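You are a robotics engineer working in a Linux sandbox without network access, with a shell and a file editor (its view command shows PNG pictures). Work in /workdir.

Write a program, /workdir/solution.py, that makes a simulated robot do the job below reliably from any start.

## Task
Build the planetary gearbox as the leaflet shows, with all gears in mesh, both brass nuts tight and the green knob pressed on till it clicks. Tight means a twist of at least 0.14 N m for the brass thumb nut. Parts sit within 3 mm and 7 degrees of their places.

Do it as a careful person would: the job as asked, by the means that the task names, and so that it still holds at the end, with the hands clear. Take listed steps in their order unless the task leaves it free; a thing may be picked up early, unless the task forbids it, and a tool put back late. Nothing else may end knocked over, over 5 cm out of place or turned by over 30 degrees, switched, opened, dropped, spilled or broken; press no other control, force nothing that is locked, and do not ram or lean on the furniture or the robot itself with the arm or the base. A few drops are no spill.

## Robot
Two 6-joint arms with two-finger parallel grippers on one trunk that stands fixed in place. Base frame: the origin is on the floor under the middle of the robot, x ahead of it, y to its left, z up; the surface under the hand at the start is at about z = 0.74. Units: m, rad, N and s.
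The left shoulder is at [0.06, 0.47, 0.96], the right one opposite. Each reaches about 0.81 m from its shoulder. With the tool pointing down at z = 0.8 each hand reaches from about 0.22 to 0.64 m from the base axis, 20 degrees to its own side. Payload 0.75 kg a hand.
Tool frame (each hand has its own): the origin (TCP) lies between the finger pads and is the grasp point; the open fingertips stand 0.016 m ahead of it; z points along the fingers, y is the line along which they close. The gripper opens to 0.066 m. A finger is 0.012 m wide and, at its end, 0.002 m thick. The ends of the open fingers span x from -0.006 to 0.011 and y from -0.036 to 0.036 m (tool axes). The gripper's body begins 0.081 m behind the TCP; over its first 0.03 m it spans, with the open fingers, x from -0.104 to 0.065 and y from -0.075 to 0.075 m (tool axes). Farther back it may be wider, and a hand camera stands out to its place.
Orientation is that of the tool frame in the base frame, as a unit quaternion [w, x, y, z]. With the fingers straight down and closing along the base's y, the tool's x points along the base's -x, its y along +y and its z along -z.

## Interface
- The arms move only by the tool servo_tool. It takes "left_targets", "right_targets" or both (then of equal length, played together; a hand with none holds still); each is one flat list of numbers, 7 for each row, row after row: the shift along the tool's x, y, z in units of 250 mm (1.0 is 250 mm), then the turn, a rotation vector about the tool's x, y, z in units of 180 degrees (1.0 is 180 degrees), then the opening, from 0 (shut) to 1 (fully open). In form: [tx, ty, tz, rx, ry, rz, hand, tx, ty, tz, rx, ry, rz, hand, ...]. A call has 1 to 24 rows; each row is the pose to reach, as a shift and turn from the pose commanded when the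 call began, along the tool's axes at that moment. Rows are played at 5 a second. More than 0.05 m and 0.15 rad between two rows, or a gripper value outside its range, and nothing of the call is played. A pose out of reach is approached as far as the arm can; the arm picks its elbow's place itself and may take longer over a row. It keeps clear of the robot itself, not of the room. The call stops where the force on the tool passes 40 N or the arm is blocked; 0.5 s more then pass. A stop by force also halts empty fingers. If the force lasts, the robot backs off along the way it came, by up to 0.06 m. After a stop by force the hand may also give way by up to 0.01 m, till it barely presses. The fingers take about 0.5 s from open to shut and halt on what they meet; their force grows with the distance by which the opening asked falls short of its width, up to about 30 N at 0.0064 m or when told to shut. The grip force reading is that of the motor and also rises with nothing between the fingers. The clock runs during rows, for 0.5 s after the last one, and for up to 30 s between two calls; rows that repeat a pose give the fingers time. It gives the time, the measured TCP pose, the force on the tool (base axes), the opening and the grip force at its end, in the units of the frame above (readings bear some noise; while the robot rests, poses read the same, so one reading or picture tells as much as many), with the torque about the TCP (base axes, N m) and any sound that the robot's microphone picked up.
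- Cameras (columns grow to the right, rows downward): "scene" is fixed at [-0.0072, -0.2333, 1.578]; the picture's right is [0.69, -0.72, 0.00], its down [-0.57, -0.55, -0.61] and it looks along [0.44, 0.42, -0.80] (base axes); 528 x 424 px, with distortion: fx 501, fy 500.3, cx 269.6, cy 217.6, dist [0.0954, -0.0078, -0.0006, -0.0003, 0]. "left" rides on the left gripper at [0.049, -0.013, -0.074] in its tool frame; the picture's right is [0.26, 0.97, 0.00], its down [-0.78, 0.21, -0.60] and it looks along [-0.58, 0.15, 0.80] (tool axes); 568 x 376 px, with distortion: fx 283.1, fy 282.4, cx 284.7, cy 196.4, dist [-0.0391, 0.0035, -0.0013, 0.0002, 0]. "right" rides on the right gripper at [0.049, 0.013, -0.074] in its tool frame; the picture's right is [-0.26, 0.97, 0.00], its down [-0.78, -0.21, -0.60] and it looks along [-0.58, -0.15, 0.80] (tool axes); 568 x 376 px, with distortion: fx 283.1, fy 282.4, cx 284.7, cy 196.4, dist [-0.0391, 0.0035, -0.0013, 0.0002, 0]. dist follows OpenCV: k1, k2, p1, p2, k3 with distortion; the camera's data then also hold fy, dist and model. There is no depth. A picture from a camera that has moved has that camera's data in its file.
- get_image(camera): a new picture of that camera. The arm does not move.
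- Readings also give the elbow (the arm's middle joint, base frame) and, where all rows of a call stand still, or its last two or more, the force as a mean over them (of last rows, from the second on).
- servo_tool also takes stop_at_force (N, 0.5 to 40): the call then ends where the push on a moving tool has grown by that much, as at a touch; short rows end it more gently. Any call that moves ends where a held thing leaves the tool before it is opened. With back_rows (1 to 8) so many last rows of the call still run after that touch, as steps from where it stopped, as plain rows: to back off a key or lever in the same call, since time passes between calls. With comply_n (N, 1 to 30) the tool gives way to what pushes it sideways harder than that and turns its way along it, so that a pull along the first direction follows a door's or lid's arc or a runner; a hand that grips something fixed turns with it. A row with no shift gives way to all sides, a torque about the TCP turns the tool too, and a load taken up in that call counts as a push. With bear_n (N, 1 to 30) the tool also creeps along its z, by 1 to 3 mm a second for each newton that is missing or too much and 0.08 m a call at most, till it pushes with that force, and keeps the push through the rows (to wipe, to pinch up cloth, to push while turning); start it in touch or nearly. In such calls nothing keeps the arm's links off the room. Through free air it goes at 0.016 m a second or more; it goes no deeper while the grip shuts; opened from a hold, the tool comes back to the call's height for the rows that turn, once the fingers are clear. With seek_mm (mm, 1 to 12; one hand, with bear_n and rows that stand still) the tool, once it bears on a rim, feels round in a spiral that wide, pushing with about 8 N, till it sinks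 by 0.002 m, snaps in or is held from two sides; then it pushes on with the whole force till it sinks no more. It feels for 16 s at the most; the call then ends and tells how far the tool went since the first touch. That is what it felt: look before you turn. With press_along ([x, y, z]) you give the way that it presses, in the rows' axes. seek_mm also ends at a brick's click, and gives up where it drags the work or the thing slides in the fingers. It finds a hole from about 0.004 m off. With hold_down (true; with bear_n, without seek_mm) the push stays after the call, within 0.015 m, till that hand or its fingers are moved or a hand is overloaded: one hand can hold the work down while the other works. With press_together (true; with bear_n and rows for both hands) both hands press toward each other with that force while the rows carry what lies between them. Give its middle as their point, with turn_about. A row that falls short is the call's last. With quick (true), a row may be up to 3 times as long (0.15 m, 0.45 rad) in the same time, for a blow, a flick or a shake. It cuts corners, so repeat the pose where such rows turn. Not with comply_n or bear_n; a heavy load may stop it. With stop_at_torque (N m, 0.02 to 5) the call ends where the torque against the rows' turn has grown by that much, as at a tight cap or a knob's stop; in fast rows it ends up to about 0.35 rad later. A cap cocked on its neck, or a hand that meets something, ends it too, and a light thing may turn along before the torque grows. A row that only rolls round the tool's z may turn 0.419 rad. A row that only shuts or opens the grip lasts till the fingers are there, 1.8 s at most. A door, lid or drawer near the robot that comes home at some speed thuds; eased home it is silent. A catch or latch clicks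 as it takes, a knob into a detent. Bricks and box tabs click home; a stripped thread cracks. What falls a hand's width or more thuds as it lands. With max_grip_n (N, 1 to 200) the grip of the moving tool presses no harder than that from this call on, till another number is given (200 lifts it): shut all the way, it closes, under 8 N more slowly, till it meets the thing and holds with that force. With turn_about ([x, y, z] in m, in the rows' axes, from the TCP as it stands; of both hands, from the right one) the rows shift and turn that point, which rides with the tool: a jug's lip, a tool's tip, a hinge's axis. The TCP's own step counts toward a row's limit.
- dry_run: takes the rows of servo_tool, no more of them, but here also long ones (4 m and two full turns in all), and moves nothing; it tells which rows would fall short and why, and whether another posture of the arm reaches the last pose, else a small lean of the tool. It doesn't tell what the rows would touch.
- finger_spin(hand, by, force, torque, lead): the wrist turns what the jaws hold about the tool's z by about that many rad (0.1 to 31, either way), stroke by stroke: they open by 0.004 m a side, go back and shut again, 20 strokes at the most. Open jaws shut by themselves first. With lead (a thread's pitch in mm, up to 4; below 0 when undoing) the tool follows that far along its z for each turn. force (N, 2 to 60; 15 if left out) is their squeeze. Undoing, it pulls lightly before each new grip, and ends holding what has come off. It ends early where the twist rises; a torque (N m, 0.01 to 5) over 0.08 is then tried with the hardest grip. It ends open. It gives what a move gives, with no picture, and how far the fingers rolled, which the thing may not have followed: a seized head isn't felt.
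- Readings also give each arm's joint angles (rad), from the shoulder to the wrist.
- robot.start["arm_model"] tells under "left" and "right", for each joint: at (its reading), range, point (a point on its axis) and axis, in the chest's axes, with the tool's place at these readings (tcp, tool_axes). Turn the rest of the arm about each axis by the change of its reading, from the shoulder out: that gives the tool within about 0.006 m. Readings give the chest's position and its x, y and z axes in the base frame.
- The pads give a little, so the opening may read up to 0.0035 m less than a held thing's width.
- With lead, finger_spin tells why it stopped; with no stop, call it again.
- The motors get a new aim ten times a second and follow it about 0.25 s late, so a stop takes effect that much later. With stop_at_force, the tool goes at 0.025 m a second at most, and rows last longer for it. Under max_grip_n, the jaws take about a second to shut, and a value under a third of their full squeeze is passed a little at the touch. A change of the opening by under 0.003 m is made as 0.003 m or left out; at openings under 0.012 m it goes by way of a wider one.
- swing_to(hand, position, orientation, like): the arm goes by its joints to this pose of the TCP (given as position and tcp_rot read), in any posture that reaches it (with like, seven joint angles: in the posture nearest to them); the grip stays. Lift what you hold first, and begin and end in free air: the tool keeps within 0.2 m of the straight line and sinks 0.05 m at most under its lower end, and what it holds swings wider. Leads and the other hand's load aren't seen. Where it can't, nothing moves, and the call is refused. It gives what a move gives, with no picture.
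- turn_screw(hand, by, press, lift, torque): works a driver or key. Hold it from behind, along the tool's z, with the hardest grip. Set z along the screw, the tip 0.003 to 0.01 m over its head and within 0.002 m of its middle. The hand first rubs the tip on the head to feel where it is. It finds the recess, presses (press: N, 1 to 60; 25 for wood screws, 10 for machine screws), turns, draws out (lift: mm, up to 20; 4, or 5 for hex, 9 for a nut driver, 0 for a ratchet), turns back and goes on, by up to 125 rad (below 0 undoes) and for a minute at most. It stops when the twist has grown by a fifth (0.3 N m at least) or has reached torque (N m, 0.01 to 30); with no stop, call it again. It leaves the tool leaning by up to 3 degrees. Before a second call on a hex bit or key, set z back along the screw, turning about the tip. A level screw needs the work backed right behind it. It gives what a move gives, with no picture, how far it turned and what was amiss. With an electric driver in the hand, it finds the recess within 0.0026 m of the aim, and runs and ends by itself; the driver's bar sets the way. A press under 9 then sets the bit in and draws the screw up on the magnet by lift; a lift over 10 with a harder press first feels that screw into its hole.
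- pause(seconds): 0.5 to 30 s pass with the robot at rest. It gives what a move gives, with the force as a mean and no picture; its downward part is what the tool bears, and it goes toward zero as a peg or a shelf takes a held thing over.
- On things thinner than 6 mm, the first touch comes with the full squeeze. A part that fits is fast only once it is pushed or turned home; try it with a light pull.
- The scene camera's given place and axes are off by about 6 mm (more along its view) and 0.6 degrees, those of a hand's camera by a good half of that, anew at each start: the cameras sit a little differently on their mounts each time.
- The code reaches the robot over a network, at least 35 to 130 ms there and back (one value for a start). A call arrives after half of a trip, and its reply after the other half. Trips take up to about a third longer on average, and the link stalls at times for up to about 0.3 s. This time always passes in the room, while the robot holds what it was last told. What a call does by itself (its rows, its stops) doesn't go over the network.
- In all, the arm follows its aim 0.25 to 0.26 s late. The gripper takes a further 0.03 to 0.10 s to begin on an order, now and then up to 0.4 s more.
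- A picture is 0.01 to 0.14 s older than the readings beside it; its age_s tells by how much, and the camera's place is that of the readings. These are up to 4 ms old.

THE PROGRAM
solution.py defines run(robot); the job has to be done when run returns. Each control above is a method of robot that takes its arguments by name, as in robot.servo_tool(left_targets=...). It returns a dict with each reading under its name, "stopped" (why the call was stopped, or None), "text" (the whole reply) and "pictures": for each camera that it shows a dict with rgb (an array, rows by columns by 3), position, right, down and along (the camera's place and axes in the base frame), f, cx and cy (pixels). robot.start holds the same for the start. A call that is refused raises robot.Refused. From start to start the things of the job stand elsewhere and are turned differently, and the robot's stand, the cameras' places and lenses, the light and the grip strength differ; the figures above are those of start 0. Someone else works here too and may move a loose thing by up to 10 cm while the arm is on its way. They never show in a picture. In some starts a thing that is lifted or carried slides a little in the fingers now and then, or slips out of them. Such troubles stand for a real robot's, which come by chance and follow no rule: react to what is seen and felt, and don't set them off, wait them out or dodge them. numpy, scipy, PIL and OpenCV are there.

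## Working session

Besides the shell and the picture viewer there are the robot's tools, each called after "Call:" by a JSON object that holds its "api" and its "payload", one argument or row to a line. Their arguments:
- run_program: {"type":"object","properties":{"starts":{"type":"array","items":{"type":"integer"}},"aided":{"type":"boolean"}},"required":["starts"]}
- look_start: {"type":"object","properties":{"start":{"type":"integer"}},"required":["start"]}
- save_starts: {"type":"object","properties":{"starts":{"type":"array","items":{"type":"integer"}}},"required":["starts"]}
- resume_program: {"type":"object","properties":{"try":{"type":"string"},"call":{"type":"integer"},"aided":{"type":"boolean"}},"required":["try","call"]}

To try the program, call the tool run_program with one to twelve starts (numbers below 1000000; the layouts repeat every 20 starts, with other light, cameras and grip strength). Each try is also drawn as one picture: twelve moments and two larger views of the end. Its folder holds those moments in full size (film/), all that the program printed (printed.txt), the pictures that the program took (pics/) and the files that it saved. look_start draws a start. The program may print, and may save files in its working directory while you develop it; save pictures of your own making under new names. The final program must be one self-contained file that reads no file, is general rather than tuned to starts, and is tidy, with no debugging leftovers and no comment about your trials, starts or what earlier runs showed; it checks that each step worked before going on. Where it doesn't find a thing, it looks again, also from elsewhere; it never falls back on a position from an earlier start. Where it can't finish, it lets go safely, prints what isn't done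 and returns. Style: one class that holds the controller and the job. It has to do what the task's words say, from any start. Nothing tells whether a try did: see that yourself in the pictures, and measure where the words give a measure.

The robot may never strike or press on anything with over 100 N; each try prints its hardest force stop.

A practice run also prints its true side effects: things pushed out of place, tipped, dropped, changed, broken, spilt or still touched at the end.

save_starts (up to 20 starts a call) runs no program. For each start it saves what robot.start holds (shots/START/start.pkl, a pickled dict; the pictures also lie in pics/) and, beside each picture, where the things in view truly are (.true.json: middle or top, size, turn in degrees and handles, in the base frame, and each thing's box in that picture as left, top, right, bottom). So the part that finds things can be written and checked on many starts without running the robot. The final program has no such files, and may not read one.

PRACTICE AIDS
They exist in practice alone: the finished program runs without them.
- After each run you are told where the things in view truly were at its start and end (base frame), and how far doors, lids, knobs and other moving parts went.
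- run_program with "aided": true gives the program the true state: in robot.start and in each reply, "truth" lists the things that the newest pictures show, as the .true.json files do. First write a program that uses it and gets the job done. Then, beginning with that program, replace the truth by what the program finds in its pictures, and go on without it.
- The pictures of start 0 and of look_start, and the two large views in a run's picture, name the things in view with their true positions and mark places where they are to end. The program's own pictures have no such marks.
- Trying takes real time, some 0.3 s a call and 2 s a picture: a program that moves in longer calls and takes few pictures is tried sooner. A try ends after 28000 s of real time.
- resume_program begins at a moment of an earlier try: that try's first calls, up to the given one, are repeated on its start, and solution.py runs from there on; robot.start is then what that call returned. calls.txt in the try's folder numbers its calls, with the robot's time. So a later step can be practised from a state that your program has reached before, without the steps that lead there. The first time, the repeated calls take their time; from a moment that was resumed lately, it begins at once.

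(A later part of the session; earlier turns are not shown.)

```bash
cd /workdir && cat src/d_see.py src/e_hand.py src/e_kin.py
```

```text
# ---------------------------------------------------------------- seeing

def make_view(picture):
    image = picture["rgb"].astype(np.float32)
    rotation = np.array([picture["right"], picture["down"], picture["along"]], float).T
    return Record(image=cv2.GaussianBlur(image, (0, 0), 0.6), gain=np.ones(3), fingers=[],
                  size=np.array(image.shape[1::-1]), dist=np.array(picture["dist"], float),
                  focal=np.array([picture["f"], picture["fy"]]),
                  centre=np.array([picture["cx"], picture["cy"]]),
                  pose=pose(Rotation.from_matrix(rotation).as_matrix(),
                            1000 * np.array(picture["position"])))


def distort(view, flat):
    k1, k2, p1, p2 = view.dist[:4]
    x, y = flat[..., 0], flat[..., 1]
    r2 = np.minimum(x * x + y * y, 3.0)
    scale = 1 + k1 * r2 + k2 * r2 * r2
    return np.stack([x * scale + 2 * p1 * x * y + p2 * (r2 + 2 * x * x),
                     y * scale + p1 * (r2 + 2 * y * y) + 2 * p2 * x * y], -1)


def project(view, points):
    """Pixels of points in the camera's frame."""
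    return distort(view, points[..., :2] / np.maximum(points[..., 2:], 1.0)) * view.focal + view.centre


def pixels_of(view, points):
    """Pixels of points in the work frame."""
    return project(view, carry(inv(view.pose), points))


def rays(view, pixels):
    """Directions in the work frame through these pixels."""
    seen = (np.asarray(pixels, float) - view.centre) / view.focal
    flat = seen.copy()
    for _ in range(4):
        flat += seen - distort(view, flat)
    return unit(np.concatenate([flat, np.ones_like(flat[..., :1])], -1)) @ view.pose[:3, :3].T


def inside(view, pixels, margin=3):
    return ((pixels > margin) & (pixels < view.size - 1 - margin)).all(-1)


def sample(image, pixels):
    pixels = pixels.astype(np.float32)
    return cv2.remap(image, pixels[..., 0], pixels[..., 1], cv2.INTER_LINEAR,
                     borderMode=cv2.BORDER_REPLICATE)


def finger_depth(view, directions):
    """How far these rays go before they meet a finger."""
    local = directions @ view.pose[:3, :3]
    depth = np.full(len(local), np.inf)
    for planes in view.fingers:
        rate = local @ planes[:, :3].T + 1e-12
        reach = -planes[:, 3] / rate
        enter = np.where(rate < 0, reach, 0).max(1)
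        depth = np.where(enter < np.where(rate > 0, reach, depth[:, None]).min(1),
                         np.minimum(enter, depth), depth)
    return depth


def cast(view, directions, scene):
    """What these rays meet: its distance, its place in the scene list, its paint and its light."""
    eye = view.pose[:3, 3]
    depth = np.where(directions[:, 2] < -0.01, (TABLE - eye[2]) / np.minimum(directions[:, 2], -0.01), 5e3)
    owner = np.full(len(depth), -1)
    paint, light = np.zeros(len(depth), int), np.ones(len(depth))
    for index, body in enumerate(scene):
        shape = body.shape
        o, d = carry(inv(body.pose), eye), directions @ body.pose[:3, :3] + 1e-9
        a, b = (shape.lo - 0.1 - o) / d, (shape.hi + 0.1 - o) / d
        near, far = np.maximum(np.minimum(a, b).max(1), 0), np.minimum(np.maximum(a, b).min(1), depth)
        k = np.flatnonzero(far > near)
        if not len(k):
            continue
        count = min(int((far - near)[k].max() / 0.6) + 3, 110)
        t = (near[k, None] + (far - near)[k, None] * np.linspace(0, 1, count)).astype(np.float32)
        o, d = o.astype(np.float32), d[k].astype(np.float32)
        cell = shape.cell_of(o[0] + d[:, :1] * t, o[1] + d[:, 1:2] * t)
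        z = o[2] + d[:, 2:] * t
        low, top = shape.low.take(cell), shape.top.take(cell)
        full = (z >= low) & (z <= top)
        row = np.flatnonzero(full.any(1))
        first = full[row].argmax(1)
        before = z[row, np.maximum(first - 1, 0)]
        rise = body.pose[2, 2]
        wall = 0.9 * np.sqrt(max(0.0, 1 - rise * rise))
        facing = np.where(before > top[row, first], rise, np.where(before < low[row, first], -rise, wall))
        k = k[row]
        depth[k], owner[k] = t[row, first], index
        paint[k], light[k] = shape.paints.take(cell[row, first]), 0.58 + 0.42 * facing
    finger = finger_depth(view, directions)
    hidden = finger < depth
    depth[hidden], owner[hidden], paint[hidden] = finger[hidden], -2, 1
    return depth, owner, paint, light


def hue(colours):
    return colours / (colours.sum(-1, keepdims=True) + 45) - colours.mean(-1, keepdims=True) / (
        colours.sum(-1, keepdims=True) + 45)


def expected_edges(view, body, scene, most=500):
    """The edges of a body that the view should show, with the colours on their two sides."""
    local = inv(view.pose) @ body.pose
    rows = outline_points(body.shape, inv(local)[:3, 3])
    points = carry(local, rows[:, :3])
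    uv = project(view, points)
    keep = (points[:, 2] > 15) & inside(view, uv, 4)
    rows, points, uv = rows[keep], points[keep], uv[keep]
    along = unit(project(view, points + 0.1 * rows[:, 3:6] @ local[:3, :3].T) - uv)
    normal = along[:, ::-1] * [1, -1]
    grid = 2.5
    while True:
        key = (uv // grid) @ [1, 1000] + 1e6 * rows[:, 9]
        k = np.unique(key, return_index=True)[1]
        if len(k) <= 1.8 * most:
            break
        grid *= 1.4
    rows, points, uv, normal = rows[k], points[k], uv[k], normal[k]
    distance = np.linalg.norm(points, axis=1)
    directions = rays(view, np.r_[uv - 1.2 * normal, uv + 1.2 * normal])
    depth, owner, paint, light = (a.reshape(2, -1) for a in cast(view, directions, scene))
    slack = 1.2 + 5 * distance / view.focal[0]
    own = owner == next(i for i, other in enumerate(scene) if other is body)
    seen = ((depth > distance - 1.5 * slack).all(0) & (owner != -2).all(0)
            & (own & (depth < distance + 2 * slack)).any(0))
    colours = COLOURS[paint] * light[..., None] * view.gain
    mirror = MIRRORS[paint].any(0)
    seen &= mirror & (paint[0] != paint[1]) | (np.abs(colours[1] - colours[0]).max(1) > 6)
    return Record(view=view, body=body, points=rows[seen, :3], wall=rows[seen, 6:9], number=rows[seen, 9],
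                  uv=uv[seen], normal=normal[seen], colours=colours[:, seen], mirror=mirror[seen],
                  own=own[:, seen], paint=paint[:, seen])


def edge_filter(edges):
    """For each edge, the colour weights that give 1 for the expected step across it."""
    change = edges.colours[1] - edges.colours[0]
    mean = unit(edges.colours.sum(0))
    weights = change - 0.85 * mean * (change * mean).sum(1, keepdims=True)
    return weights / ((weights * change).sum(1, keepdims=True) + 12)


def find_edges(edges, reach):
    """Looks across each expected edge and notes the likeliest steps of colour."""
    steps = np.arange(-reach - 2, reach + 2.01, 0.5)
    line = sample(edges.view.image, edges.uv[:, None] + edges.normal[:, None] * steps[:, None])
    change = line[:, 4:] - line[:, :-4]
    answer = np.einsum("nsc,nc->ns", change, edge_filter(edges))
    plain = edges.mirror & (np.abs(hue(edges.colours / edges.view.gain)).max((0, 2)) < 0.06)
    answer[plain] = np.linalg.norm(change[plain], axis=2) / 60
    left, mid, right = answer[:, 1:-3], answer[:, 2:-2], answer[:, 3:-1]
    strong = np.linalg.norm(change[:, 2:-2], axis=2)
    weight = np.where((mid >= left) & (mid > right) & (mid > 0),
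                      mid * mid / (mid * mid + 0.04) * strong ** 2 / (strong ** 2 + 25), 0)
    for side, colours in enumerate((line[:, :-8], line[:, 8:])):
        wanted = hue(edges.colours[side] / edges.view.gain)[:, None]
        allowed = 0.035 + 0.5 * np.linalg.norm(wanted, axis=2) + 0.04 * MIRRORS[edges.paint[side], None]
        off = np.linalg.norm(hue(colours / edges.view.gain) - wanted, axis=2) / allowed
        floor = np.where(edges.own[side], 0.02, 0.3)[:, None]
        weight *= floor + (1 - floor) / (1 + off ** 4)
    best = np.argsort(-weight, 1)[:, :4]
    place = steps[4:-4] + 0.25 * (right - left) / np.maximum(2 * mid - left - right, 1e-6)
    edges.weight = np.take_along_axis(weight, best, 1)
    edges.found = np.clip(np.take_along_axis(place, best, 1), -reach - 1, reach + 1)
    return edges


def pixel_slopes(view, points, normal):
    """How far the pixels of points in the camera's frame go along the normals, for small steps."""
    slope = normal * view.focal / points[:, 2:]
    slope = np.c_[slope, -(slope * points[:, :2]).sum(1) / points[:, 2]]
    return np.c_[slope, np.cross(points, slope)]


def edge_misfit(edges, sigma):
    """How far each edge lies from what was found, the trust in that, and how poses change it."""
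    view = edges.view
    local = inv(view.pose) @ edges.body.pose
    points = carry(local, edges.points)
    off = edges.found - ((project(view, points) - edges.uv) * edges.normal).sum(1, keepdims=True)
    share = edges.weight * np.exp(-0.5 * (off / sigma) ** 2)
    total = share.sum(1)
    trust = total / (total + 0.15) * edges.weight.max(1)
    slopes = pixel_slopes(view, points, edges.normal)
    own = slopes[:, :3] @ local[:3, :3]
    return (share * off).sum(1) / (total + 1e-9), trust, -slopes, np.c_[own, np.cross(edges.points, own)]


def agreement(edges):
    """The share of the expected edges that the picture shows within a pixel."""
    if not len(edges.uv):
        return 0.0
    points = carry(inv(edges.view.pose) @ edges.body.pose, edges.points)
    off = edges.found - ((project(edges.view, points) - edges.uv) * edges.normal).sum(1, keepdims=True)
    return float((edges.weight * np.exp(-0.5 * off ** 2)).max(1).sum() / (len(off) + 3))


def fit(views, bodies, scene, free, spread, reaches=(7, 3), most=500):
    """Moves the free cameras and bodies, within their spread, onto the edges in the pictures.

    Returns the pull on them (their steps are spread @ pull), its information, and the edges.
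    """
    start = [thing.pose for thing in free]
    slot = {id(thing): 6 * i for i, thing in enumerate(free)}
    size = 6 * len(free)
    moved, pull, info, sets = np.zeros(size), np.zeros(size), np.zeros((size, size)), []
    for reach in reaches:
        sets = [expected_edges(view, body, scene, most) for view in views for body in bodies]
        sets = [find_edges(edges, reach) for edges in sets if len(edges.uv) >= 6]
        for sigma in np.geomspace(0.6 * reach, max(0.7, 0.2 * reach), 5):
            info, pull = np.zeros((size, size)), np.zeros(size)
            for edges in sets:
                off, trust, by_camera, by_body = edge_misfit(edges, sigma)
                slopes = np.zeros((len(off), size))
                for thing, columns in ((edges.view, by_camera), (edges.body, by_body)):
                    if id(thing) in slot:
                        slopes[:, slot[id(thing)]:slot[id(thing)] + 6] = columns
                trust = trust / (0.5 * sigma) ** 2 / (1 + trust.sum() / 40)
                info += slopes.T @ (slopes * trust[:, None])
                pull += slopes.T @ (trust * off)
            pull = np.linalg.solve(np.eye(size) + info @ spread, pull + info @ moved)
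            moved = spread @ pull
            for i, thing in enumerate(free):
                thing.pose = start[i] @ step(moved[6 * i:6 * i + 6])
    return pull, info, sets


def sighting_doubt(view, body):
    """The spread of the errors in a body's pose that one picture cannot be rid of, most of all in range."""
    way = body.shape.middle - carry(inv(body.pose), view.pose[:3, 3])
    radius = np.linalg.norm(body.shape.hi - body.shape.lo) / 3
    pixel = np.linalg.norm(way) / view.focal[0]
    errors = np.c_[adjoint(shift(*-body.shape.middle)) * pixel * np.repeat([0.3, 1 / radius], 3),
                   np.r_[way * pixel / radius, 0, 0, 0]]
    return errors @ errors.T


def edge_answers(sets, softness, moved):
    """How well a picture's slopes follow the expected edges, for each way of moving these.

    moved(points, pixels) gives the moved edges' pixels, one row for each edge.
    """
    view = sets[0].view
    points = np.vstack([carry(e.body.pose, e.points) for e in sets])
    uv, normal = (np.vstack([getattr(e, name) for e in sets]) for name in ("uv", "normal"))
    weights = np.vstack([edge_filter(e) for e in sets])
    soft = cv2.GaussianBlur(view.image, (0, 0), softness)
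    slopes = [cv2.Sobel(soft, -1, *d) / 2.5 for d in ((1, 0), (0, 1))]
    chosen, total = np.linspace(0, len(uv) - 1, min(len(uv), 260)).astype(int), 0
    for k in np.array_split(chosen, 8):
        where = moved(points[k], uv[k])
        answer = sum(np.einsum("nsc,nc->ns", sample(slopes[a], where), weights[k] * normal[k, a, None])
                     for a in (0, 1))
        total = total + (np.clip(answer, -0.2, 0.5) * inside(view, where)).sum(0)
    return total / len(chosen)


def best_slide(sets, reach, stride):
    """The slide of the picture, in pixels, that lays the most expected edges on real ones."""
    line = np.arange(-reach, reach + 0.01, stride)
    slides = np.stack(np.meshgrid(line, line), -1).reshape(-1, 2)
    return slides[edge_answers(sets, 0.7 * stride, lambda _, uv: uv[:, None] + slides).argmax()]


def sweep(sets, offsets, softness):
    """How well the bodies' edges lie on real ones when the bodies are shifted by these offsets."""
    return edge_answers(sets, softness, lambda points, _: pixels_of(sets[0].view, points[:, None] + offsets))


# ---------------------------------------------------------------- the hand

# The hand frame has the tool's axes and its origin midway between the fingertips.
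WIDE = 66.0
PADS = shift(z=1.5)  # the fingers touch things this much beyond where they are seen to end
FINGER = (
    [(x, y, 0) for x in (-4.8, 4.8) for y in (-0.2, 2.2)]
    + [(-38, 9.3, -88), (-38, 38, -88), (17, 6.2, -57), (16.3, 28, -57)],
    [(x, y, z) for x, z in ((19, -56), (24, -61), (25, -68), (23, -73), (16, -77), (14, -95),
                            (-20, -95), (0, -56)) for y in (-0.108 * z, 26)],
)
PALM = [(x, y, z) for x in (-104, 68) for y in (-75, 75) for z in (-97, -130)]
CAMERA = [(x, y, z) for x, z in ((32, -76), (70, -104)) for y in (-36, 36)] + [(32, 0, -104)]


def finger_planes(mount, opening):
    """The fingers as convex bodies in the frame of a camera with this pose in the hand."""
    return [ConvexHull(carry(inv(PADS @ mount), (np.array(piece) + [0, opening / 2, 0]) * [1, side, 1])).equations
            for piece in FINGER for side in SIDES]


def finger_lines(opening, camera_y):
    """Points on the fingers' straight edges that a hand camera sees against the work.

    Each row holds the place, the edge's direction and a place inside the finger.
    """
    front, back = (4.75, -0.3, 0), (-4.75, -0.3, 0)
    rows = []
    for side in SIDES:
        lines = [((4.75, 2.1, 0), (17, 29.5, -61), 0.06, 0.55, 16)]
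        if opening / 2 > side * camera_y + 6:
            lines += [(front, back, 0.2, 0.8, 5), (back, (-27.7, 6.2, -61), 0.05, 0.9, 16)]
        elif opening / 2 < side * camera_y - 2:
            lines += [(front, (17, 6.2, -61), 0.06, 0.4, 16)]
        for a, b, first, last, count in lines:
            a, b, core = ((np.array(p) + [0, opening / 2, 0]) * [1, side, 1] for p in (a, b, (3, 4, -26)))
            rows += [np.r_[a + t * (b - a), unit(b - a), core] for t in np.linspace(first, last, count)]
    return np.array(rows)


def fit_mount(views, mount):
    """The camera's pose in the hand, from where the fingers' edges lie in its pictures."""
    moved = np.zeros(6)
    prior = np.diag(np.array([4, 4, 5, 0.006, 0.006, 0.006]) ** -2)
    for reach in (36, 26, 18, 12, 6, 6, 3, 3, 3):
        info, pull = prior.copy(), -prior @ moved
        back = inv(PADS @ mount @ step(moved))
        for view in views:
            rows = finger_lines(view.opening, mount[1, 3])
            points = carry(back, rows[:, :3])
            uv = project(view, points)
            normal = unit(project(view, carry(back, rows[:, :3] + 0.1 * rows[:, 3:6])) - uv)[:, ::-1] * [1, -1]
            normal *= np.sign(((uv - project(view, carry(back, rows[:, 6:]))) * normal).sum(1))[:, None]
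            steps = np.arange(-reach - 1, reach + 1.01, 0.25)
            line = sample(view.image, uv[:, None] + normal[:, None] * steps[:, None]).mean(2)
            dark = 0.5 * np.median(view.image) + 12
            rise = (line[:, 8:] - line[:, :-8]) * (line[:, :-8] < dark)
            off = steps[4:-4][rise.argmax(1)]
            trust = (rise.max(1) > 0.35 * dark) * inside(view, uv) / (1 + (off / (0.35 * reach)) ** 2)
            slopes = -pixel_slopes(view, points, normal)
            info += slopes.T @ (slopes * trust[:, None])
            pull += slopes.T @ (trust * off)
        moved += np.linalg.solve(info, pull)
    return mount @ step(moved)


def thinned(points, spacing):
    return points[np.unique(np.round(points / spacing) @ [1, 1e3, 1e6], return_index=True)[1]]


def skin(corners, spacing):
    """Points all over a convex body."""
    corners = np.array(corners, float)
    t = np.linspace(0, 1, 90)
    u, v = (a.ravel() for a in np.meshgrid(t, t))
    weights = np.c_[u, v, 1 - u - v][u + v <= 1]
    faces = [weights @ corners[face] for face in ConvexHull(corners).simplices]
    return thinned(np.vstack([corners] + faces), spacing)


TIP_SKIN = skin(FINGER[0], 2.6)
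TIP_SKIN = TIP_SKIN[TIP_SKIN[:, 2] > -30]
FINGER_SKIN = np.vstack([skin(piece, 11) for piece in FINGER])
FINGER_SKIN = FINGER_SKIN[FINGER_SKIN[:, 2] <= -30]
PALM_SKIN = np.vstack([skin(PALM, 16), skin(CAMERA, 16)])
PALM_SKIN = np.r_[PALM_SKIN[(PALM_SKIN[:, 2] > -105) | (np.abs(PALM_SKIN[:, 0] + 18) > 80)],
                  [(x, y, z) for x in (-60, 60) for y in (-50, 50) for z in (-170, -215, -260)]]


def hand_skin(opening):
    """Points on the fingertips, and points on the rest of the hand."""
    tips, fingers = (np.vstack([(points + [0, opening / 2, 0]) * [1, side, 1] for side in SIDES])
                     for points in (TIP_SKIN, FINGER_SKIN))
    return tips, np.vstack([fingers, PALM_SKIN])


# ---------------------------------------------------------------- the arm

UPPER, FOREARM, WRIST = np.array([59.55, 0.0, 300.0]), 300.0, 200.0
TIP = shift(2.3, 0, 16.7)
DOWN = turn(y=np.pi)
JOINT_LOW = np.array([-2.6, -1.2, 0.42, -2.2, 0.35, -2.9])
JOINT_HIGH = np.array([2.6, 1.14, 2.55, 2.2, 2.05, 2.9])
JOINT_EASE = np.array([0.2, 0.15, 0.35, 0.3, 0.4, 0.12])
FINE_JOINTS = np.array([False, True, False, True, True, True])


def about(axis, angles):
    """A stack of poses that turn about one axis."""
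    angles = np.asarray(angles, float)
    t = np.tile(np.eye(4), angles.shape + (1, 1))
    i, j = (axis + 1) % 3, (axis + 2) % 3
    t[..., i, i] = t[..., j, j] = np.cos(angles)
    t[..., j, i], t[..., i, j] = np.sin(angles), -np.sin(angles)
    return t


def forward(q):
    """The tool's pose from the shoulder, for joint angles in the right arm's sense."""
    q = np.moveaxis(np.asarray(q, float), -1, 0)
    return (about(2, q[0]) @ about(1, q[1]) @ shift(*UPPER) @ about(1, q[2]) @ shift(z=FOREARM)
            @ about(2, q[3]) @ about(1, q[4]) @ about(2, q[5]) @ shift(z=WRIST))


def backward(tool):
    """The joint angles for tool poses; beyond its reach the arm comes out stretched."""
    x, y, z = np.moveaxis(tool[..., :3, 3] - WRIST * tool[..., :3, 2], -1, 0)
    upper, kink = np.linalg.norm(UPPER), np.arctan2(UPPER[0], UPPER[2])
    d = np.clip(np.sqrt(x * x + y * y + z * z), 60, upper + FOREARM - 0.8)
    waist = np.arctan2(y, x)
    shoulder = (np.arctan2(np.hypot(x, y), z) - kink
                - np.arccos((upper ** 2 + d * d - FOREARM ** 2) / (2 * upper * d)))
    elbow = np.arccos((d * d - upper ** 2 - FOREARM ** 2) / (2 * upper * FOREARM)) + kink
    m = about(1, -shoulder - elbow) @ about(2, -waist) @ tool
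    return np.stack([waist, shoulder, elbow, np.arctan2(m[..., 1, 2], m[..., 0, 2]),
                     np.arccos(np.clip(m[..., 2, 2], -1, 1)),
                     np.arctan2(m[..., 2, 1], -m[..., 2, 0])], -1)


def jacobian(q):
    """The step of the hand, in its own axes, for each radian of each joint."""
    d = inv(forward(q) @ TIP) @ forward(q + 1e-5 * np.eye(6)) @ TIP
    return np.array([d[:, 0, 3], d[:, 1, 3], d[:, 2, 3], d[:, 2, 1], d[:, 0, 2], d[:, 1, 0]]) / 1e-5


def strain(q):
    """A cost for postures near the ends of the joints' ranges, infinite beyond them."""
    room = np.minimum(q - JOINT_LOW, JOINT_HIGH - q)
    return np.where(room.min(-1) < 0, np.inf, (np.clip(1 - room / JOINT_EASE, 0, 1) ** 2).sum(-1))


def straight(a, b, stride=12.0, twist=0.1):
    """Poses along the straight way from a to b, without a."""
    d = gap(a, b)
    count = int(max(np.linalg.norm(d[:3]) / stride, np.linalg.norm(d[3:]) / twist)) + 1
    return np.array([a @ step(d * k / count) for k in range(1, count + 1)])


def slack(q):
    """How far each joint's aim leads the joint when it moves down (row 0) or up (row 1) in angle."""
    forearm = 3.6 * np.sin(q[1] + q[2])
    load = forearm + 6.6 * np.sin(q[1] + 0.2)
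    return 1e-3 * np.array([[-2, -12 - 4.7 * load, -2 - 3 * forearm, -1, -2, -1],
                            [2, 8 - 1.8 * load, 5 - forearm, 1, 0, 1]])


def adjoint(t):
    """Takes a small step in the frame of a parent to the frame that has the pose t in it."""
    r = t[:3, :3].T
    return np.block([[r, r @ np.cross(np.eye(3), -t[:3, 3])], [np.zeros((3, 3)), r]])
```

```bash
cd /workdir && cat src/e_land.py src/e_search.py src/e_take.py src/f_core.py
```

```text
# ---------------------------------------------------------------- the terrain

GROUND_X, GROUND_Y = np.arange(-340, 341), np.arange(-700, 701)
LEAFLET = 148


def ground_cell(points):
    column = np.clip((points[..., 0] - GROUND_X[0] + 0.5).astype(np.int32), 0, len(GROUND_X) - 1)
    row = np.clip((points[..., 1] - GROUND_Y[0] + 0.5).astype(np.int32), 0, len(GROUND_Y) - 1)
    return row * len(GROUND_X) + column


def bare_ground(board):
    """The heights of the table, the board and the leaflet that leans behind it."""
    x, y = np.meshgrid(GROUND_X, GROUND_Y)
    leaflet = np.clip(1.75 * (x - LEAFLET), TABLE, 265)
    return np.maximum(board.top.take(board.cell_of(x, y)), leaflet).astype(np.float32)


def widened(height, radius):
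    return cv2.dilate(height, cv2.getStructuringElement(cv2.MORPH_ELLIPSE, (2 * radius + 1,) * 2))


def clearance(poses, points, height):
    """For each pose, how far the lowest of these points stays above the terrain."""
    poses = poses.astype(np.float32)
    placed = points.astype(np.float32) @ poses[..., :3, :3].swapaxes(-1, -2) + poses[..., None, :3, 3]
    return (placed[..., 2] - height.take(ground_cell(placed))).min(-1)


# ---------------------------------------------------------------- searching

NEAR_EDGE = -212
PLAN = np.stack(np.meshgrid(np.arange(NEAR_EDGE, LEAFLET, 1.5), np.arange(-500, 501, 1.5)), -1)
# For each kind: the paint that gives it away, and the rings (height, inner and outer radius) it fills.
CUES = {"ring": ("odd", [(12, 46, 54)]), "cover": ("odd", [(9, 47, 54)]), "carrier": ("teal", [(12, 0, 24)]),
        "sun": ("yellow", [(16, 0, 17)]), "planet": ("orange", [(12, 0, 16)]), "knob": ("green", [(12, 0, 15)]),
        "nut": ("brass", [(10, 0, 10)]), "bearing": ("odd", [(8, 5, 12)]), "axle": ("gleam", [(24, 0, 4.5), (7, 0, 6)])}
# The turn about its own axis after which a kind looks the same; 0 for a round one.
PERIODS = {"bearing": 0, "carrier": 120 * DEG, "axle": 0, "planet": 30 * DEG, "ring": np.pi, "sun": 30 * DEG,
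           "cover": np.pi, "nut": 0, "knob": 0}
TWO_FACED = ("bearing", "axle", "planet", "ring")


def grown(mask, radius):
    return widened(mask.astype(np.uint8), radius) > 0


def read_floor(view, board):
    """Notes, at half size, where a picture shows the bare floor's place and how odd it looks there."""
    colours = view.image[::2, ::2] / view.gain
    uv = 2 * np.stack(np.meshgrid(*map(np.arange, colours.shape[1::-1])), -1)
    directions = rays(view, uv.reshape(-1, 2))
    depth, owner, paint, light = (a.reshape(uv.shape[:2]) for a in cast(view, directions, [board]))
    x = view.pose[0, 3] + depth * directions[:, 0].reshape(depth.shape)
    ratio, bare = np.log(colours + 8), np.zeros(depth.shape, bool)
    for name in ("table", "wood"):
        region = ~grown((paint != list(PAINTS).index(name)) | (light < 0.9) | (x < NEAR_EDGE) | (x > LEAFLET), 1)
        if region.sum() > 200:
            ratio[region] -= np.median(ratio[region], 0)
            bare |= region
    view.hues, view.open = hue(colours), ~grown(owner == -2, 2) & (x < LEAFLET + 8)
    view.brackets = grown(paint == list(PAINTS).index("orange"), 2)
    view.bare = bare & view.open & ~grown(np.linalg.norm(view.hues, axis=2) > 0.14, 3)
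    ratio[~view.bare] = 0
    ratio -= (cv2.medianBlur(np.clip(128 + 200 * ratio, 0, 255).astype(np.uint8), 41) - 128.0) / 200
    tint = np.linalg.norm(ratio - ratio.mean(2, keepdims=True), axis=2)
    bright = ratio.mean(2)
    view.odd = {"odd": np.clip((np.abs(bright) + 2 * tint - 0.07) / 0.22, 0, 1),
                "gleam": np.clip((np.maximum(bright, -0.15 * bright) + 2 * tint - 0.07) / 0.22, 0, 1)}


def likeness(view, paint, others):
    """How much each pixel looks like an unknown part of this paint, and which pixels can tell."""
    taken = np.zeros(view.bare.shape, bool)
    for body in others:
        if paint in view.odd or np.linalg.norm(hue(COLOURS[body.shape.paints.max()]) - hue(np.array(PAINTS[paint]))) < 0.1:
            points = carry(inv(view.pose) @ body.pose, body.shape.cloud)
            uv = project(view, points)
            u, v = (uv[inside(view, uv, 1) & (points[:, 2] > 15)] / 2 + 0.5).astype(int).T
            taken[v, u] = True
    free = ~grown(taken, 2)
    if paint in view.odd:
        return view.odd[paint] * free, view.bare
    wanted = hue(np.array(PAINTS[paint], float))
    along = view.hues @ unit(wanted)
    across = np.linalg.norm(view.hues - along[..., None] * unit(wanted), axis=2)
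    like = np.clip(along / np.linalg.norm(wanted) / 0.3 - 1.3, 0, 1) * np.clip(4 - 10 * across / np.maximum(along, 0.01), 0, 1)
    return like * free * ~view.brackets, view.open


def clues(kind, views, others, ground):
    """The likeliest places for a part of this kind: (strength, x, y, number of the cue)."""
    paint, rings = CUES[kind]
    likes = [np.dstack([like * valid, valid]).astype(np.float32)
             for like, valid in (likeness(view, paint, others) for view in views)]
    floor = np.minimum(widened(ground, 0 if kind == "axle" else 6).take(ground_cell(PLAN)), 0)
    found = []
    for number, (height, inner, outer) in enumerate(rings):
        points, total = np.dstack([PLAN, floor + height]), 0
        for view, like in zip(views, likes):
            local = carry(inv(view.pose), points).astype(np.float32)
            uv = project(view, local)
            weight = inside(view, uv) * (local[..., 2] > 15) * np.minimum(250 / np.linalg.norm(local, axis=2), 1.3) ** 4
            total = total + sample(like, uv / 2) * weight[..., None]
        line = 1.5 * np.arange(-int(outer / 1.5) - 7, int(outer / 1.5) + 8)
        r = np.hypot(*np.meshgrid(line, line))
        means = []
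        for mask in ((r >= inner) & (r <= outer), (r > outer + 3) & (r < outer + 9)):
            sums = cv2.filter2D(total, -1, mask / mask.sum())
            means.append(sums[..., 0] / (sums[..., 1] + 0.15))
        cue = (means[0] - (0.2 if paint in PAINTS else 0.7) * means[1]).astype(np.float32)
        peaks = (cue >= widened(cue, int(min(outer, 20) / 1.5) + 3)) & (cue > 0.08)
        found += [(cue[i, j], *PLAN[i, j], number) for i, j in zip(*np.nonzero(peaks))]
    return sorted(found, reverse=True)


def attitudes(kind, cue):
    """The turns in which a part may lie, in two groups, the usual ones first."""
    period = PERIODS[kind]
    spins = np.arange(0, period - 0.01, (10 if kind == "ring" else 15) * DEG) if period else [0]

    def tipped(tilts, count, spins):
        return [turn(z=a) @ turn(y=t * DEG) @ turn(z=s - a) for t in tilts for s in spins
                for a in np.arange(count if t % 180 else 1) * 2 * np.pi / count]

    if kind == "axle":
        return ([np.eye(4)], []) if cue == 0 else ([turn(z=a) @ turn(y=-90 * DEG) for a in np.arange(0, 180, 22.5) * DEG], [])
    if kind in ("ring", "cover"):
        return tipped([0], 1, spins), tipped([180] * (kind == "cover"), 1, spins) + tipped([18], 4, spins[::2])
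    if kind == "carrier":
        return tipped([0], 1, spins), tipped([25], 6, spins[::2]) + tipped([180], 1, spins)
    odd = {"sun": [30, 65, 90, 117], "nut": [28, 55, 90, 140], "knob": [28, 55, 90, 150]}.get(kind, [28, 55, 90])
    return tipped([0] if kind in TWO_FACED + ("sun",) else [0, 180], 1, spins), tipped(odd, 8, spins[:1])


def hold_on(shape, where, height):
    """How far a shape at this pose floats above the terrain."""
    return float(clearance(where, shape.cloud, height))


def judge(sets):
    """How well the pictures bear a fit out: the share of its edges that they show, less for few edges."""
    counts = np.array([len(e.uv) for e in sets])
    return float(np.dot([agreement(e) for e in sets], counts) / (counts.sum() + 15))


def shape_at(shapes, kind, where):
    return shapes["streak" if kind == "axle" and abs(where[2, 2]) < 0.4 else kind]


def best_pose(kind, shapes, clue, views, scene, height):
    """Tries a part's attitudes at a clue; returns the best fit's score and pose."""
    _, x, y, cue = clue
    shape = shapes[kind]
    spot = np.array([x, y, height.take(ground_cell(np.array([x, y]))) + 8])
    probes = spot + np.c_[disc(min(shape.hi[0], 45)), np.zeros(len(disc(min(shape.hi[0], 45))))]
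    shown = [(inside(v, pixels_of(v, probes)) & np.isinf(finger_depth(v, unit(probes - v.pose[:3, 3])))).mean()
             * min(1.0, 230 / np.linalg.norm(spot - v.pose[:3, 3])) ** 1.5 for v in views]
    views = [views[k] for k in np.argsort(shown)[::-1][:4] if shown[k] > 0.15]
    scene = [body for body in scene if body.kind == "board" or np.linalg.norm(body.pose[:2, 3] - spot[:2]) < 140]
    body, trials = Record(kind=kind, shape=shape), []

    def attempt(where, views, reaches, turning):
        body.pose, body.shape = where, shape_at(shapes, kind, where)
        spread = np.diag([4, 4, 3, turning, turning, 0.25 if PERIODS[kind] else 0]) ** 2
        if kind == "axle":
            spread = np.diag([4, 4, 0.5, 0.02, 0.02, 0] if cue == 0 else [0.5, 4, 4, 0.3, 0.02, 0]) ** 2
        sets = fit(views, [body], scene + [body], [body], spread, reaches, 110)[2]
        afloat = max(0.0, abs(hold_on(shape, body.pose, height)) - 1.5)
        return judge(sets) / (1 + (afloat / 5) ** 2) * (1 + 0.04 * body.pose[2, 2]), body.pose

    for group in attitudes(kind, cue):
        for attitude in group:
            where = shift(x, y) @ attitude @ shift(z=-shape.middle[2] * (0.75 if kind == "sun" else 1))
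            where = lifted(where, -hold_on(shape, where, height))
            trials.append(attempt(where, views[:2], (8, 4), 0.25))
        trials.sort(key=lambda trial: -trial[0])
        best = max((attempt(where, views, (4, 2.5), 0.1) for _, where in trials[:3]), key=lambda trial: trial[0])
        if best[0] > 0.6:
            break
    return best




# ---------------------------------------------------------------- grips

# Where each kind can be gripped: the hand's turns about the part's axis (degrees), the point
# between the fingers, the width there, and how far the tips may go beyond that point, at a cost.
DEEP = ((2.5, 0), (0, 0.4))
SITES = {
    "bearing": [([0], (0, 0, 6.5), 26, ((1.5, 0), (0.6, 0.4)))],
    "carrier": [([0], (17, 0, 12), 16, DEEP)],
    "axle": [([0], (0, 0, 17), 10, DEEP), ([0], (0, 0, 14), 10, ((0, 0.6),))],
    "planet": [([0], (0, 0, 8), 34.4, DEEP)],
    "ring": [(range(25, 160, 10), (0, 48.7, 7), 10.8, DEEP)],
    "sun": [([0, 10, 20], (0, 0, 30), 12, DEEP), ([0], (0, 0, 15), 34.4, ((2, 1.2),))],
    "cover": [(range(0, 180, 15), (0, 0, 11), 26.2, ((3.5, 0), (1.5, 0.3), (0.5, 0.8))),
              (range(25, 160, 10), (0, 50.5, 5), 7, ((1, 1.5),))],
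    "nut": [([0], (0, 0, 8.5), 20.5, DEEP), ([0], (0, 0, 7), 20.5, ((0, 0.6),))],
    "knob": [([0], (0, 0, 7.5), 31.2, DEEP)],
}
# The tilts, besides upright, in which a kind can be laid down for a new grip.
LYING = {"axle": [90], "nut": [90], "knob": [90], "sun": [117], "carrier": []}
STEEPEST = np.cos(56 * DEG)


def make_grips(kind, shape):
    """The ways to hold a part: hand poses in the part's frame, with their widths and costs."""
    hands, widths, costs = [], [], []
    leans = np.arange(-180, 180, 5) * DEG
    for angles, point, width, depths in SITES[kind]:
        rolls = about(2, [0, np.pi] if any(point[:2]) else [0])
        turns = (about(2, np.array(angles) * DEG)[:, None, None] @ shift(*point) @ rolls[:, None] @ DOWN
                 @ about(1, leans)).reshape(-1, 4, 4)
        points = np.vstack(hand_skin(width + 2.5))
        for depth, cost in depths:
            poses = turns @ shift(z=depth)
            poses = poses[~filled(shape, points @ poses[:, :3, :3].swapaxes(1, 2) + poses[:, None, :3, 3]).any(1)]
            hands.append(poses)
            widths += [width] * len(poses)
            costs += [cost] * len(poses)
    return Record(hands=np.vstack(hands), widths=np.array(widths), costs=np.array(costs, float))


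def likenesses(kind, shape, where=np.eye(4)):
    """The moves, in its own frame, after which a part at this pose looks the same."""
    level = 0 if PERIODS[kind] else np.arctan2(where[2, 1], where[2, 0])
    spins = about(2, level + np.arange(0, 2 * np.pi - 0.01, PERIODS[kind] or 10 * DEG))
    if kind in TWO_FACED:
        return np.r_[spins, spins @ shift(z=shape.hi[2]) @ turn(y=np.pi)]
    return spins


def resting_turns(kind, shape):
    """The poses in which a part stays put on a level top at the origin."""
    turns = list(about(2, np.arange(0, PERIODS[kind] or 1, 1 if not PERIODS[kind] else 15 * DEG)))
    turns += [turn(z=a * DEG) @ turn(y=t * DEG) @ shift(z=-shape.middle[2])
              for t in LYING.get(kind, []) for a in range(0, 360, 30)]
    return np.array([lifted(t, -carry(t, shape.cloud)[:, 2].min()) for t in turns])


def backing(hand):
    """The way up that keeps a thing between the open fingers."""
    return unit(UP - hand[:3, 1] * hand[2, 1])


def backed(hand, distance):
    return shift(*distance * backing(hand)) @ hand


PICK_PLAY, PLACE_PLAY, REGRIP = 9.0, 3.0, 2.5
# How far above its place each kind may be let go.
DROPS = {"bearing": 4, "carrier": 1.5, "axle": 1.5, "planet": 2, "ring": 2, "sun": 1, "cover": 3, "nut": 6, "knob": 4}
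# The height above its place at which each kind first meets what guides it there.
ENTRIES = {"bearing": 5, "carrier": 7, "axle": 8, "planet": 16, "ring": 30, "sun": 14, "cover": 23, "nut": 7, "knob": 11}
# ---------------------------------------------------------------- the controller and the job

KIT = ("bearing", "carrier", "axle", "axle", "axle", "planet", "planet", "planet",
       "ring", "sun", "cover", "nut", "nut", "knob")
ARM_DOUBT = np.r_[10, 10, 6, 0.015, 0.008, 0.008, 0.04, 0.04, 0.04, [0.6] * 3, [0.006] * 3, np.zeros(6)]
PLAY_DOUBT = np.array([0.45, 0.45, 0.45, 0.002, 0.002, 0.002])


class GearboxBuilder:
    """Finds the parts of the kit and puts them together, checking each step by sight.

    One Kalman filter holds the errors of both arms (the shoulder's place, the joints' zeros,
    the hand's seat, the play of the moment) and of each part's pose, in the hand or on the table.
    """

    def __init__(self, robot):
        self.robot = robot
        self.board = Record(kind="board", shape=make_shape(board_layers(), 0.5, 1.5), pose=np.eye(4))
        self.ground = bare_ground(self.board.shape)
        self.shapes = {kind: make_shape(layers) for kind, layers in
                       dict(part_layers(), housing=housing_layers()).items()}
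        for shape in self.shapes.values():
            shape.cloud = surface_points(shape)
            shape.sparse = thinned(shape.cloud, 3)
        self.shapes["streak"].cloud = self.shapes["axle"].cloud
        self.grips = {kind: make_grips(kind, self.shapes[kind]) for kind in SITES}
        self.arms = [Record(name=name, side=side, origin=np.array([60, side * 470, 960]), slot=21 * k,
                            shoulder=np.eye(4), zeros=np.zeros(6), seat=np.eye(4), play=np.zeros(6),
                            q=None, aim=None, bias=np.zeros((2, 6)), order=WIDE, drag=4.3, held=None, parked=False)
                     for k, (name, side) in enumerate((("left", 1), ("right", -1)))]
        self.housing, *self.parts = (
            Record(kind=kind, shape=self.shapes[kind], slot=42 + 6 * k, pose=None, arm=None, grip=None,
                   parent=None) for k, kind in enumerate(("housing",) + KIT))
        self.spread = np.diag(np.r_[ARM_DOUBT, ARM_DOUBT, np.zeros(6 * len(KIT) + 6)] ** 2)
        self.put(self.housing, np.eye(4), (1, 1, 0.05, 0.001, 0.001, 0.015))
        self.note(robot.start)

    # ------------------------------------------------------------ what is known

    def note(self, reply):
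        """Takes in the readings of a reply."""
        for arm in self.arms:
            w, x, y, z = reply[arm.name + "_tcp_rot"]
            place = 1000 * np.array(reply[arm.name + "_position"]) - arm.origin
            tool = pose(Rotation.from_quat([x, y, z, w]).as_matrix(), place)
            moved = np.full(6, 1e3) if arm.q is None else gap(forward(arm.q), tool)
            kept = 0.93 * np.exp(-np.linalg.norm(moved[:3]) / 120 - np.linalg.norm(moved[3:]) / 0.5)
            play = slice(arm.slot + 15, arm.slot + 21)
            self.spread[play] *= kept
            self.spread[:, play] *= kept
            self.spread[play, play] += np.diag(PLAY_DOUBT ** 2) * (1 - kept * kept)
            arm.q, arm.play = backward(tool), kept * arm.play
            arm.opening = 1000 * reply[arm.name + "_width"]
            arm.force = (reply.get(arm.name + "_mean force") or reply[arm.name + "_contact_force"])[2]
            if arm.held:
                arm.held.pose = self.hand(arm) @ arm.held.grip
        return reply

    def hand(self, arm, q=None):
        """The true pose of a hand at its present joint readings, or at these."""
        return arm.shoulder @ forward((arm.q if q is None else q) + arm.zeros) @ TIP @ arm.seat @ step(arm.play)

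    def joints(self, arm, hand):
        """The joint readings that put a hand at these poses."""
        return backward(inv(arm.shoulder) @ hand @ inv(TIP @ arm.seat @ step(arm.play))) - arm.zeros

    def hand_slopes(self, arm):
        slopes = np.zeros((6, len(self.spread)))
        slopes[:, arm.slot:arm.slot + 21] = np.c_[np.r_[self.hand(arm)[:3, :3].T, np.zeros((3, 3))],
                                                  jacobian(arm.q + arm.zeros), np.eye(6), np.eye(6)]
        return slopes

    def own_slopes(self, part):
        return np.eye(6, len(self.spread), part.slot)

    def part_slopes(self, part):
        slopes = self.own_slopes(part)
        return slopes + adjoint(part.grip) @ self.hand_slopes(part.arm) if part.arm else slopes

    def doubt(self, slopes):
        return np.sqrt(np.abs(np.diag(slopes @ self.spread @ slopes.T)))

    def absorb(self, slopes, pull, info):
        """Updates the filter with a pull on the quantities that the slopes stand for."""
        gain = self.spread @ slopes.T
        change = gain @ pull
        self.spread -= gain @ np.linalg.solve(np.eye(len(pull)) + info @ slopes @ gain, info) @ gain.T
        self.spread = (self.spread + self.spread.T) / 2
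        for arm in self.arms:
            own = change[arm.slot:arm.slot + 21]
            arm.shoulder = shift(*own[:3]) @ arm.shoulder
            arm.zeros, arm.seat, arm.play = arm.zeros + own[3:9], arm.seat @ step(own[9:15]), arm.play + own[15:]
        for part in self.known():
            own = step(change[part.slot:part.slot + 6])
            if part.arm:
                part.grip = part.grip @ own
            part.pose = self.hand(part.arm) @ part.grip if part.arm else part.pose @ own

    def learn(self, slopes, off, sigma):
        """Updates the filter with a direct measurement."""
        info = np.diag(np.broadcast_to(sigma, len(off)).astype(float) ** -2)
        self.absorb(slopes, np.linalg.solve(np.eye(len(off)) + info @ slopes @ self.spread @ slopes.T,
                                            info @ off), info)

    def loosen(self, part, sigma, frame=None):
        """Adds doubt about the pose of a part and all that it bears, along its axes or a frame's."""
        into = np.zeros((len(self.spread), 6))
        for other in self.parts + [self.housing]:
            bearer = other
            while bearer and bearer is not part:
                bearer = bearer.parent
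            if bearer:
                into[other.slot:other.slot + 6] = adjoint(inv(part.pose if frame is None else frame) @ other.pose)
        self.spread += into * np.square(sigma) @ into.T

    def put(self, part, where, sigma):
        """Gives a part a new pose and forgets its old one."""
        own = slice(part.slot, part.slot + 6)
        self.spread[own], self.spread[:, own], part.pose = 0, 0, where
        part.shape = shape_at(self.shapes, part.kind, where)
        self.loosen(part, sigma)

    def attach(self, arm, part, width):
        """Lets a part ride with the hand that has just shut on it."""
        part.grip, part.width = inv(self.hand(arm)) @ part.pose, width
        self.rebase(part, -adjoint(part.grip) @ self.hand_slopes(arm))
        part.arm, arm.held = arm, part

    def detach(self, arm):
        part = arm.held
        self.rebase(part, adjoint(part.grip) @ self.hand_slopes(arm))
        part.arm = arm.held = None

    def rebase(self, part, slopes):
        change = np.eye(len(self.spread))
        change[part.slot:part.slot + 6] += slopes
        self.spread = change @ self.spread @ change.T

    def pin(self, part, where, sigma, parent=None):
        """Takes a part to be at a pose, within sigma along its axes; a parent carries that pose."""
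        slopes = self.part_slopes(part)
        if parent:
            slopes = slopes - adjoint(inv(parent.pose) @ part.pose) @ self.part_slopes(parent)
        self.learn(slopes, gap(part.pose, where), sigma)

    def known(self):
        return [part for part in [self.housing] + self.parts if part.pose is not None]

    def terrain(self, without=None):
        """The heights of all that lies on the table."""
        height = self.ground.copy()
        for part in self.known():
            if not part.arm and part is not without:
                points = carry(part.pose, part.shape.cloud)
                np.maximum.at(height.reshape(-1), ground_cell(points), points[:, 2])
        return height
```

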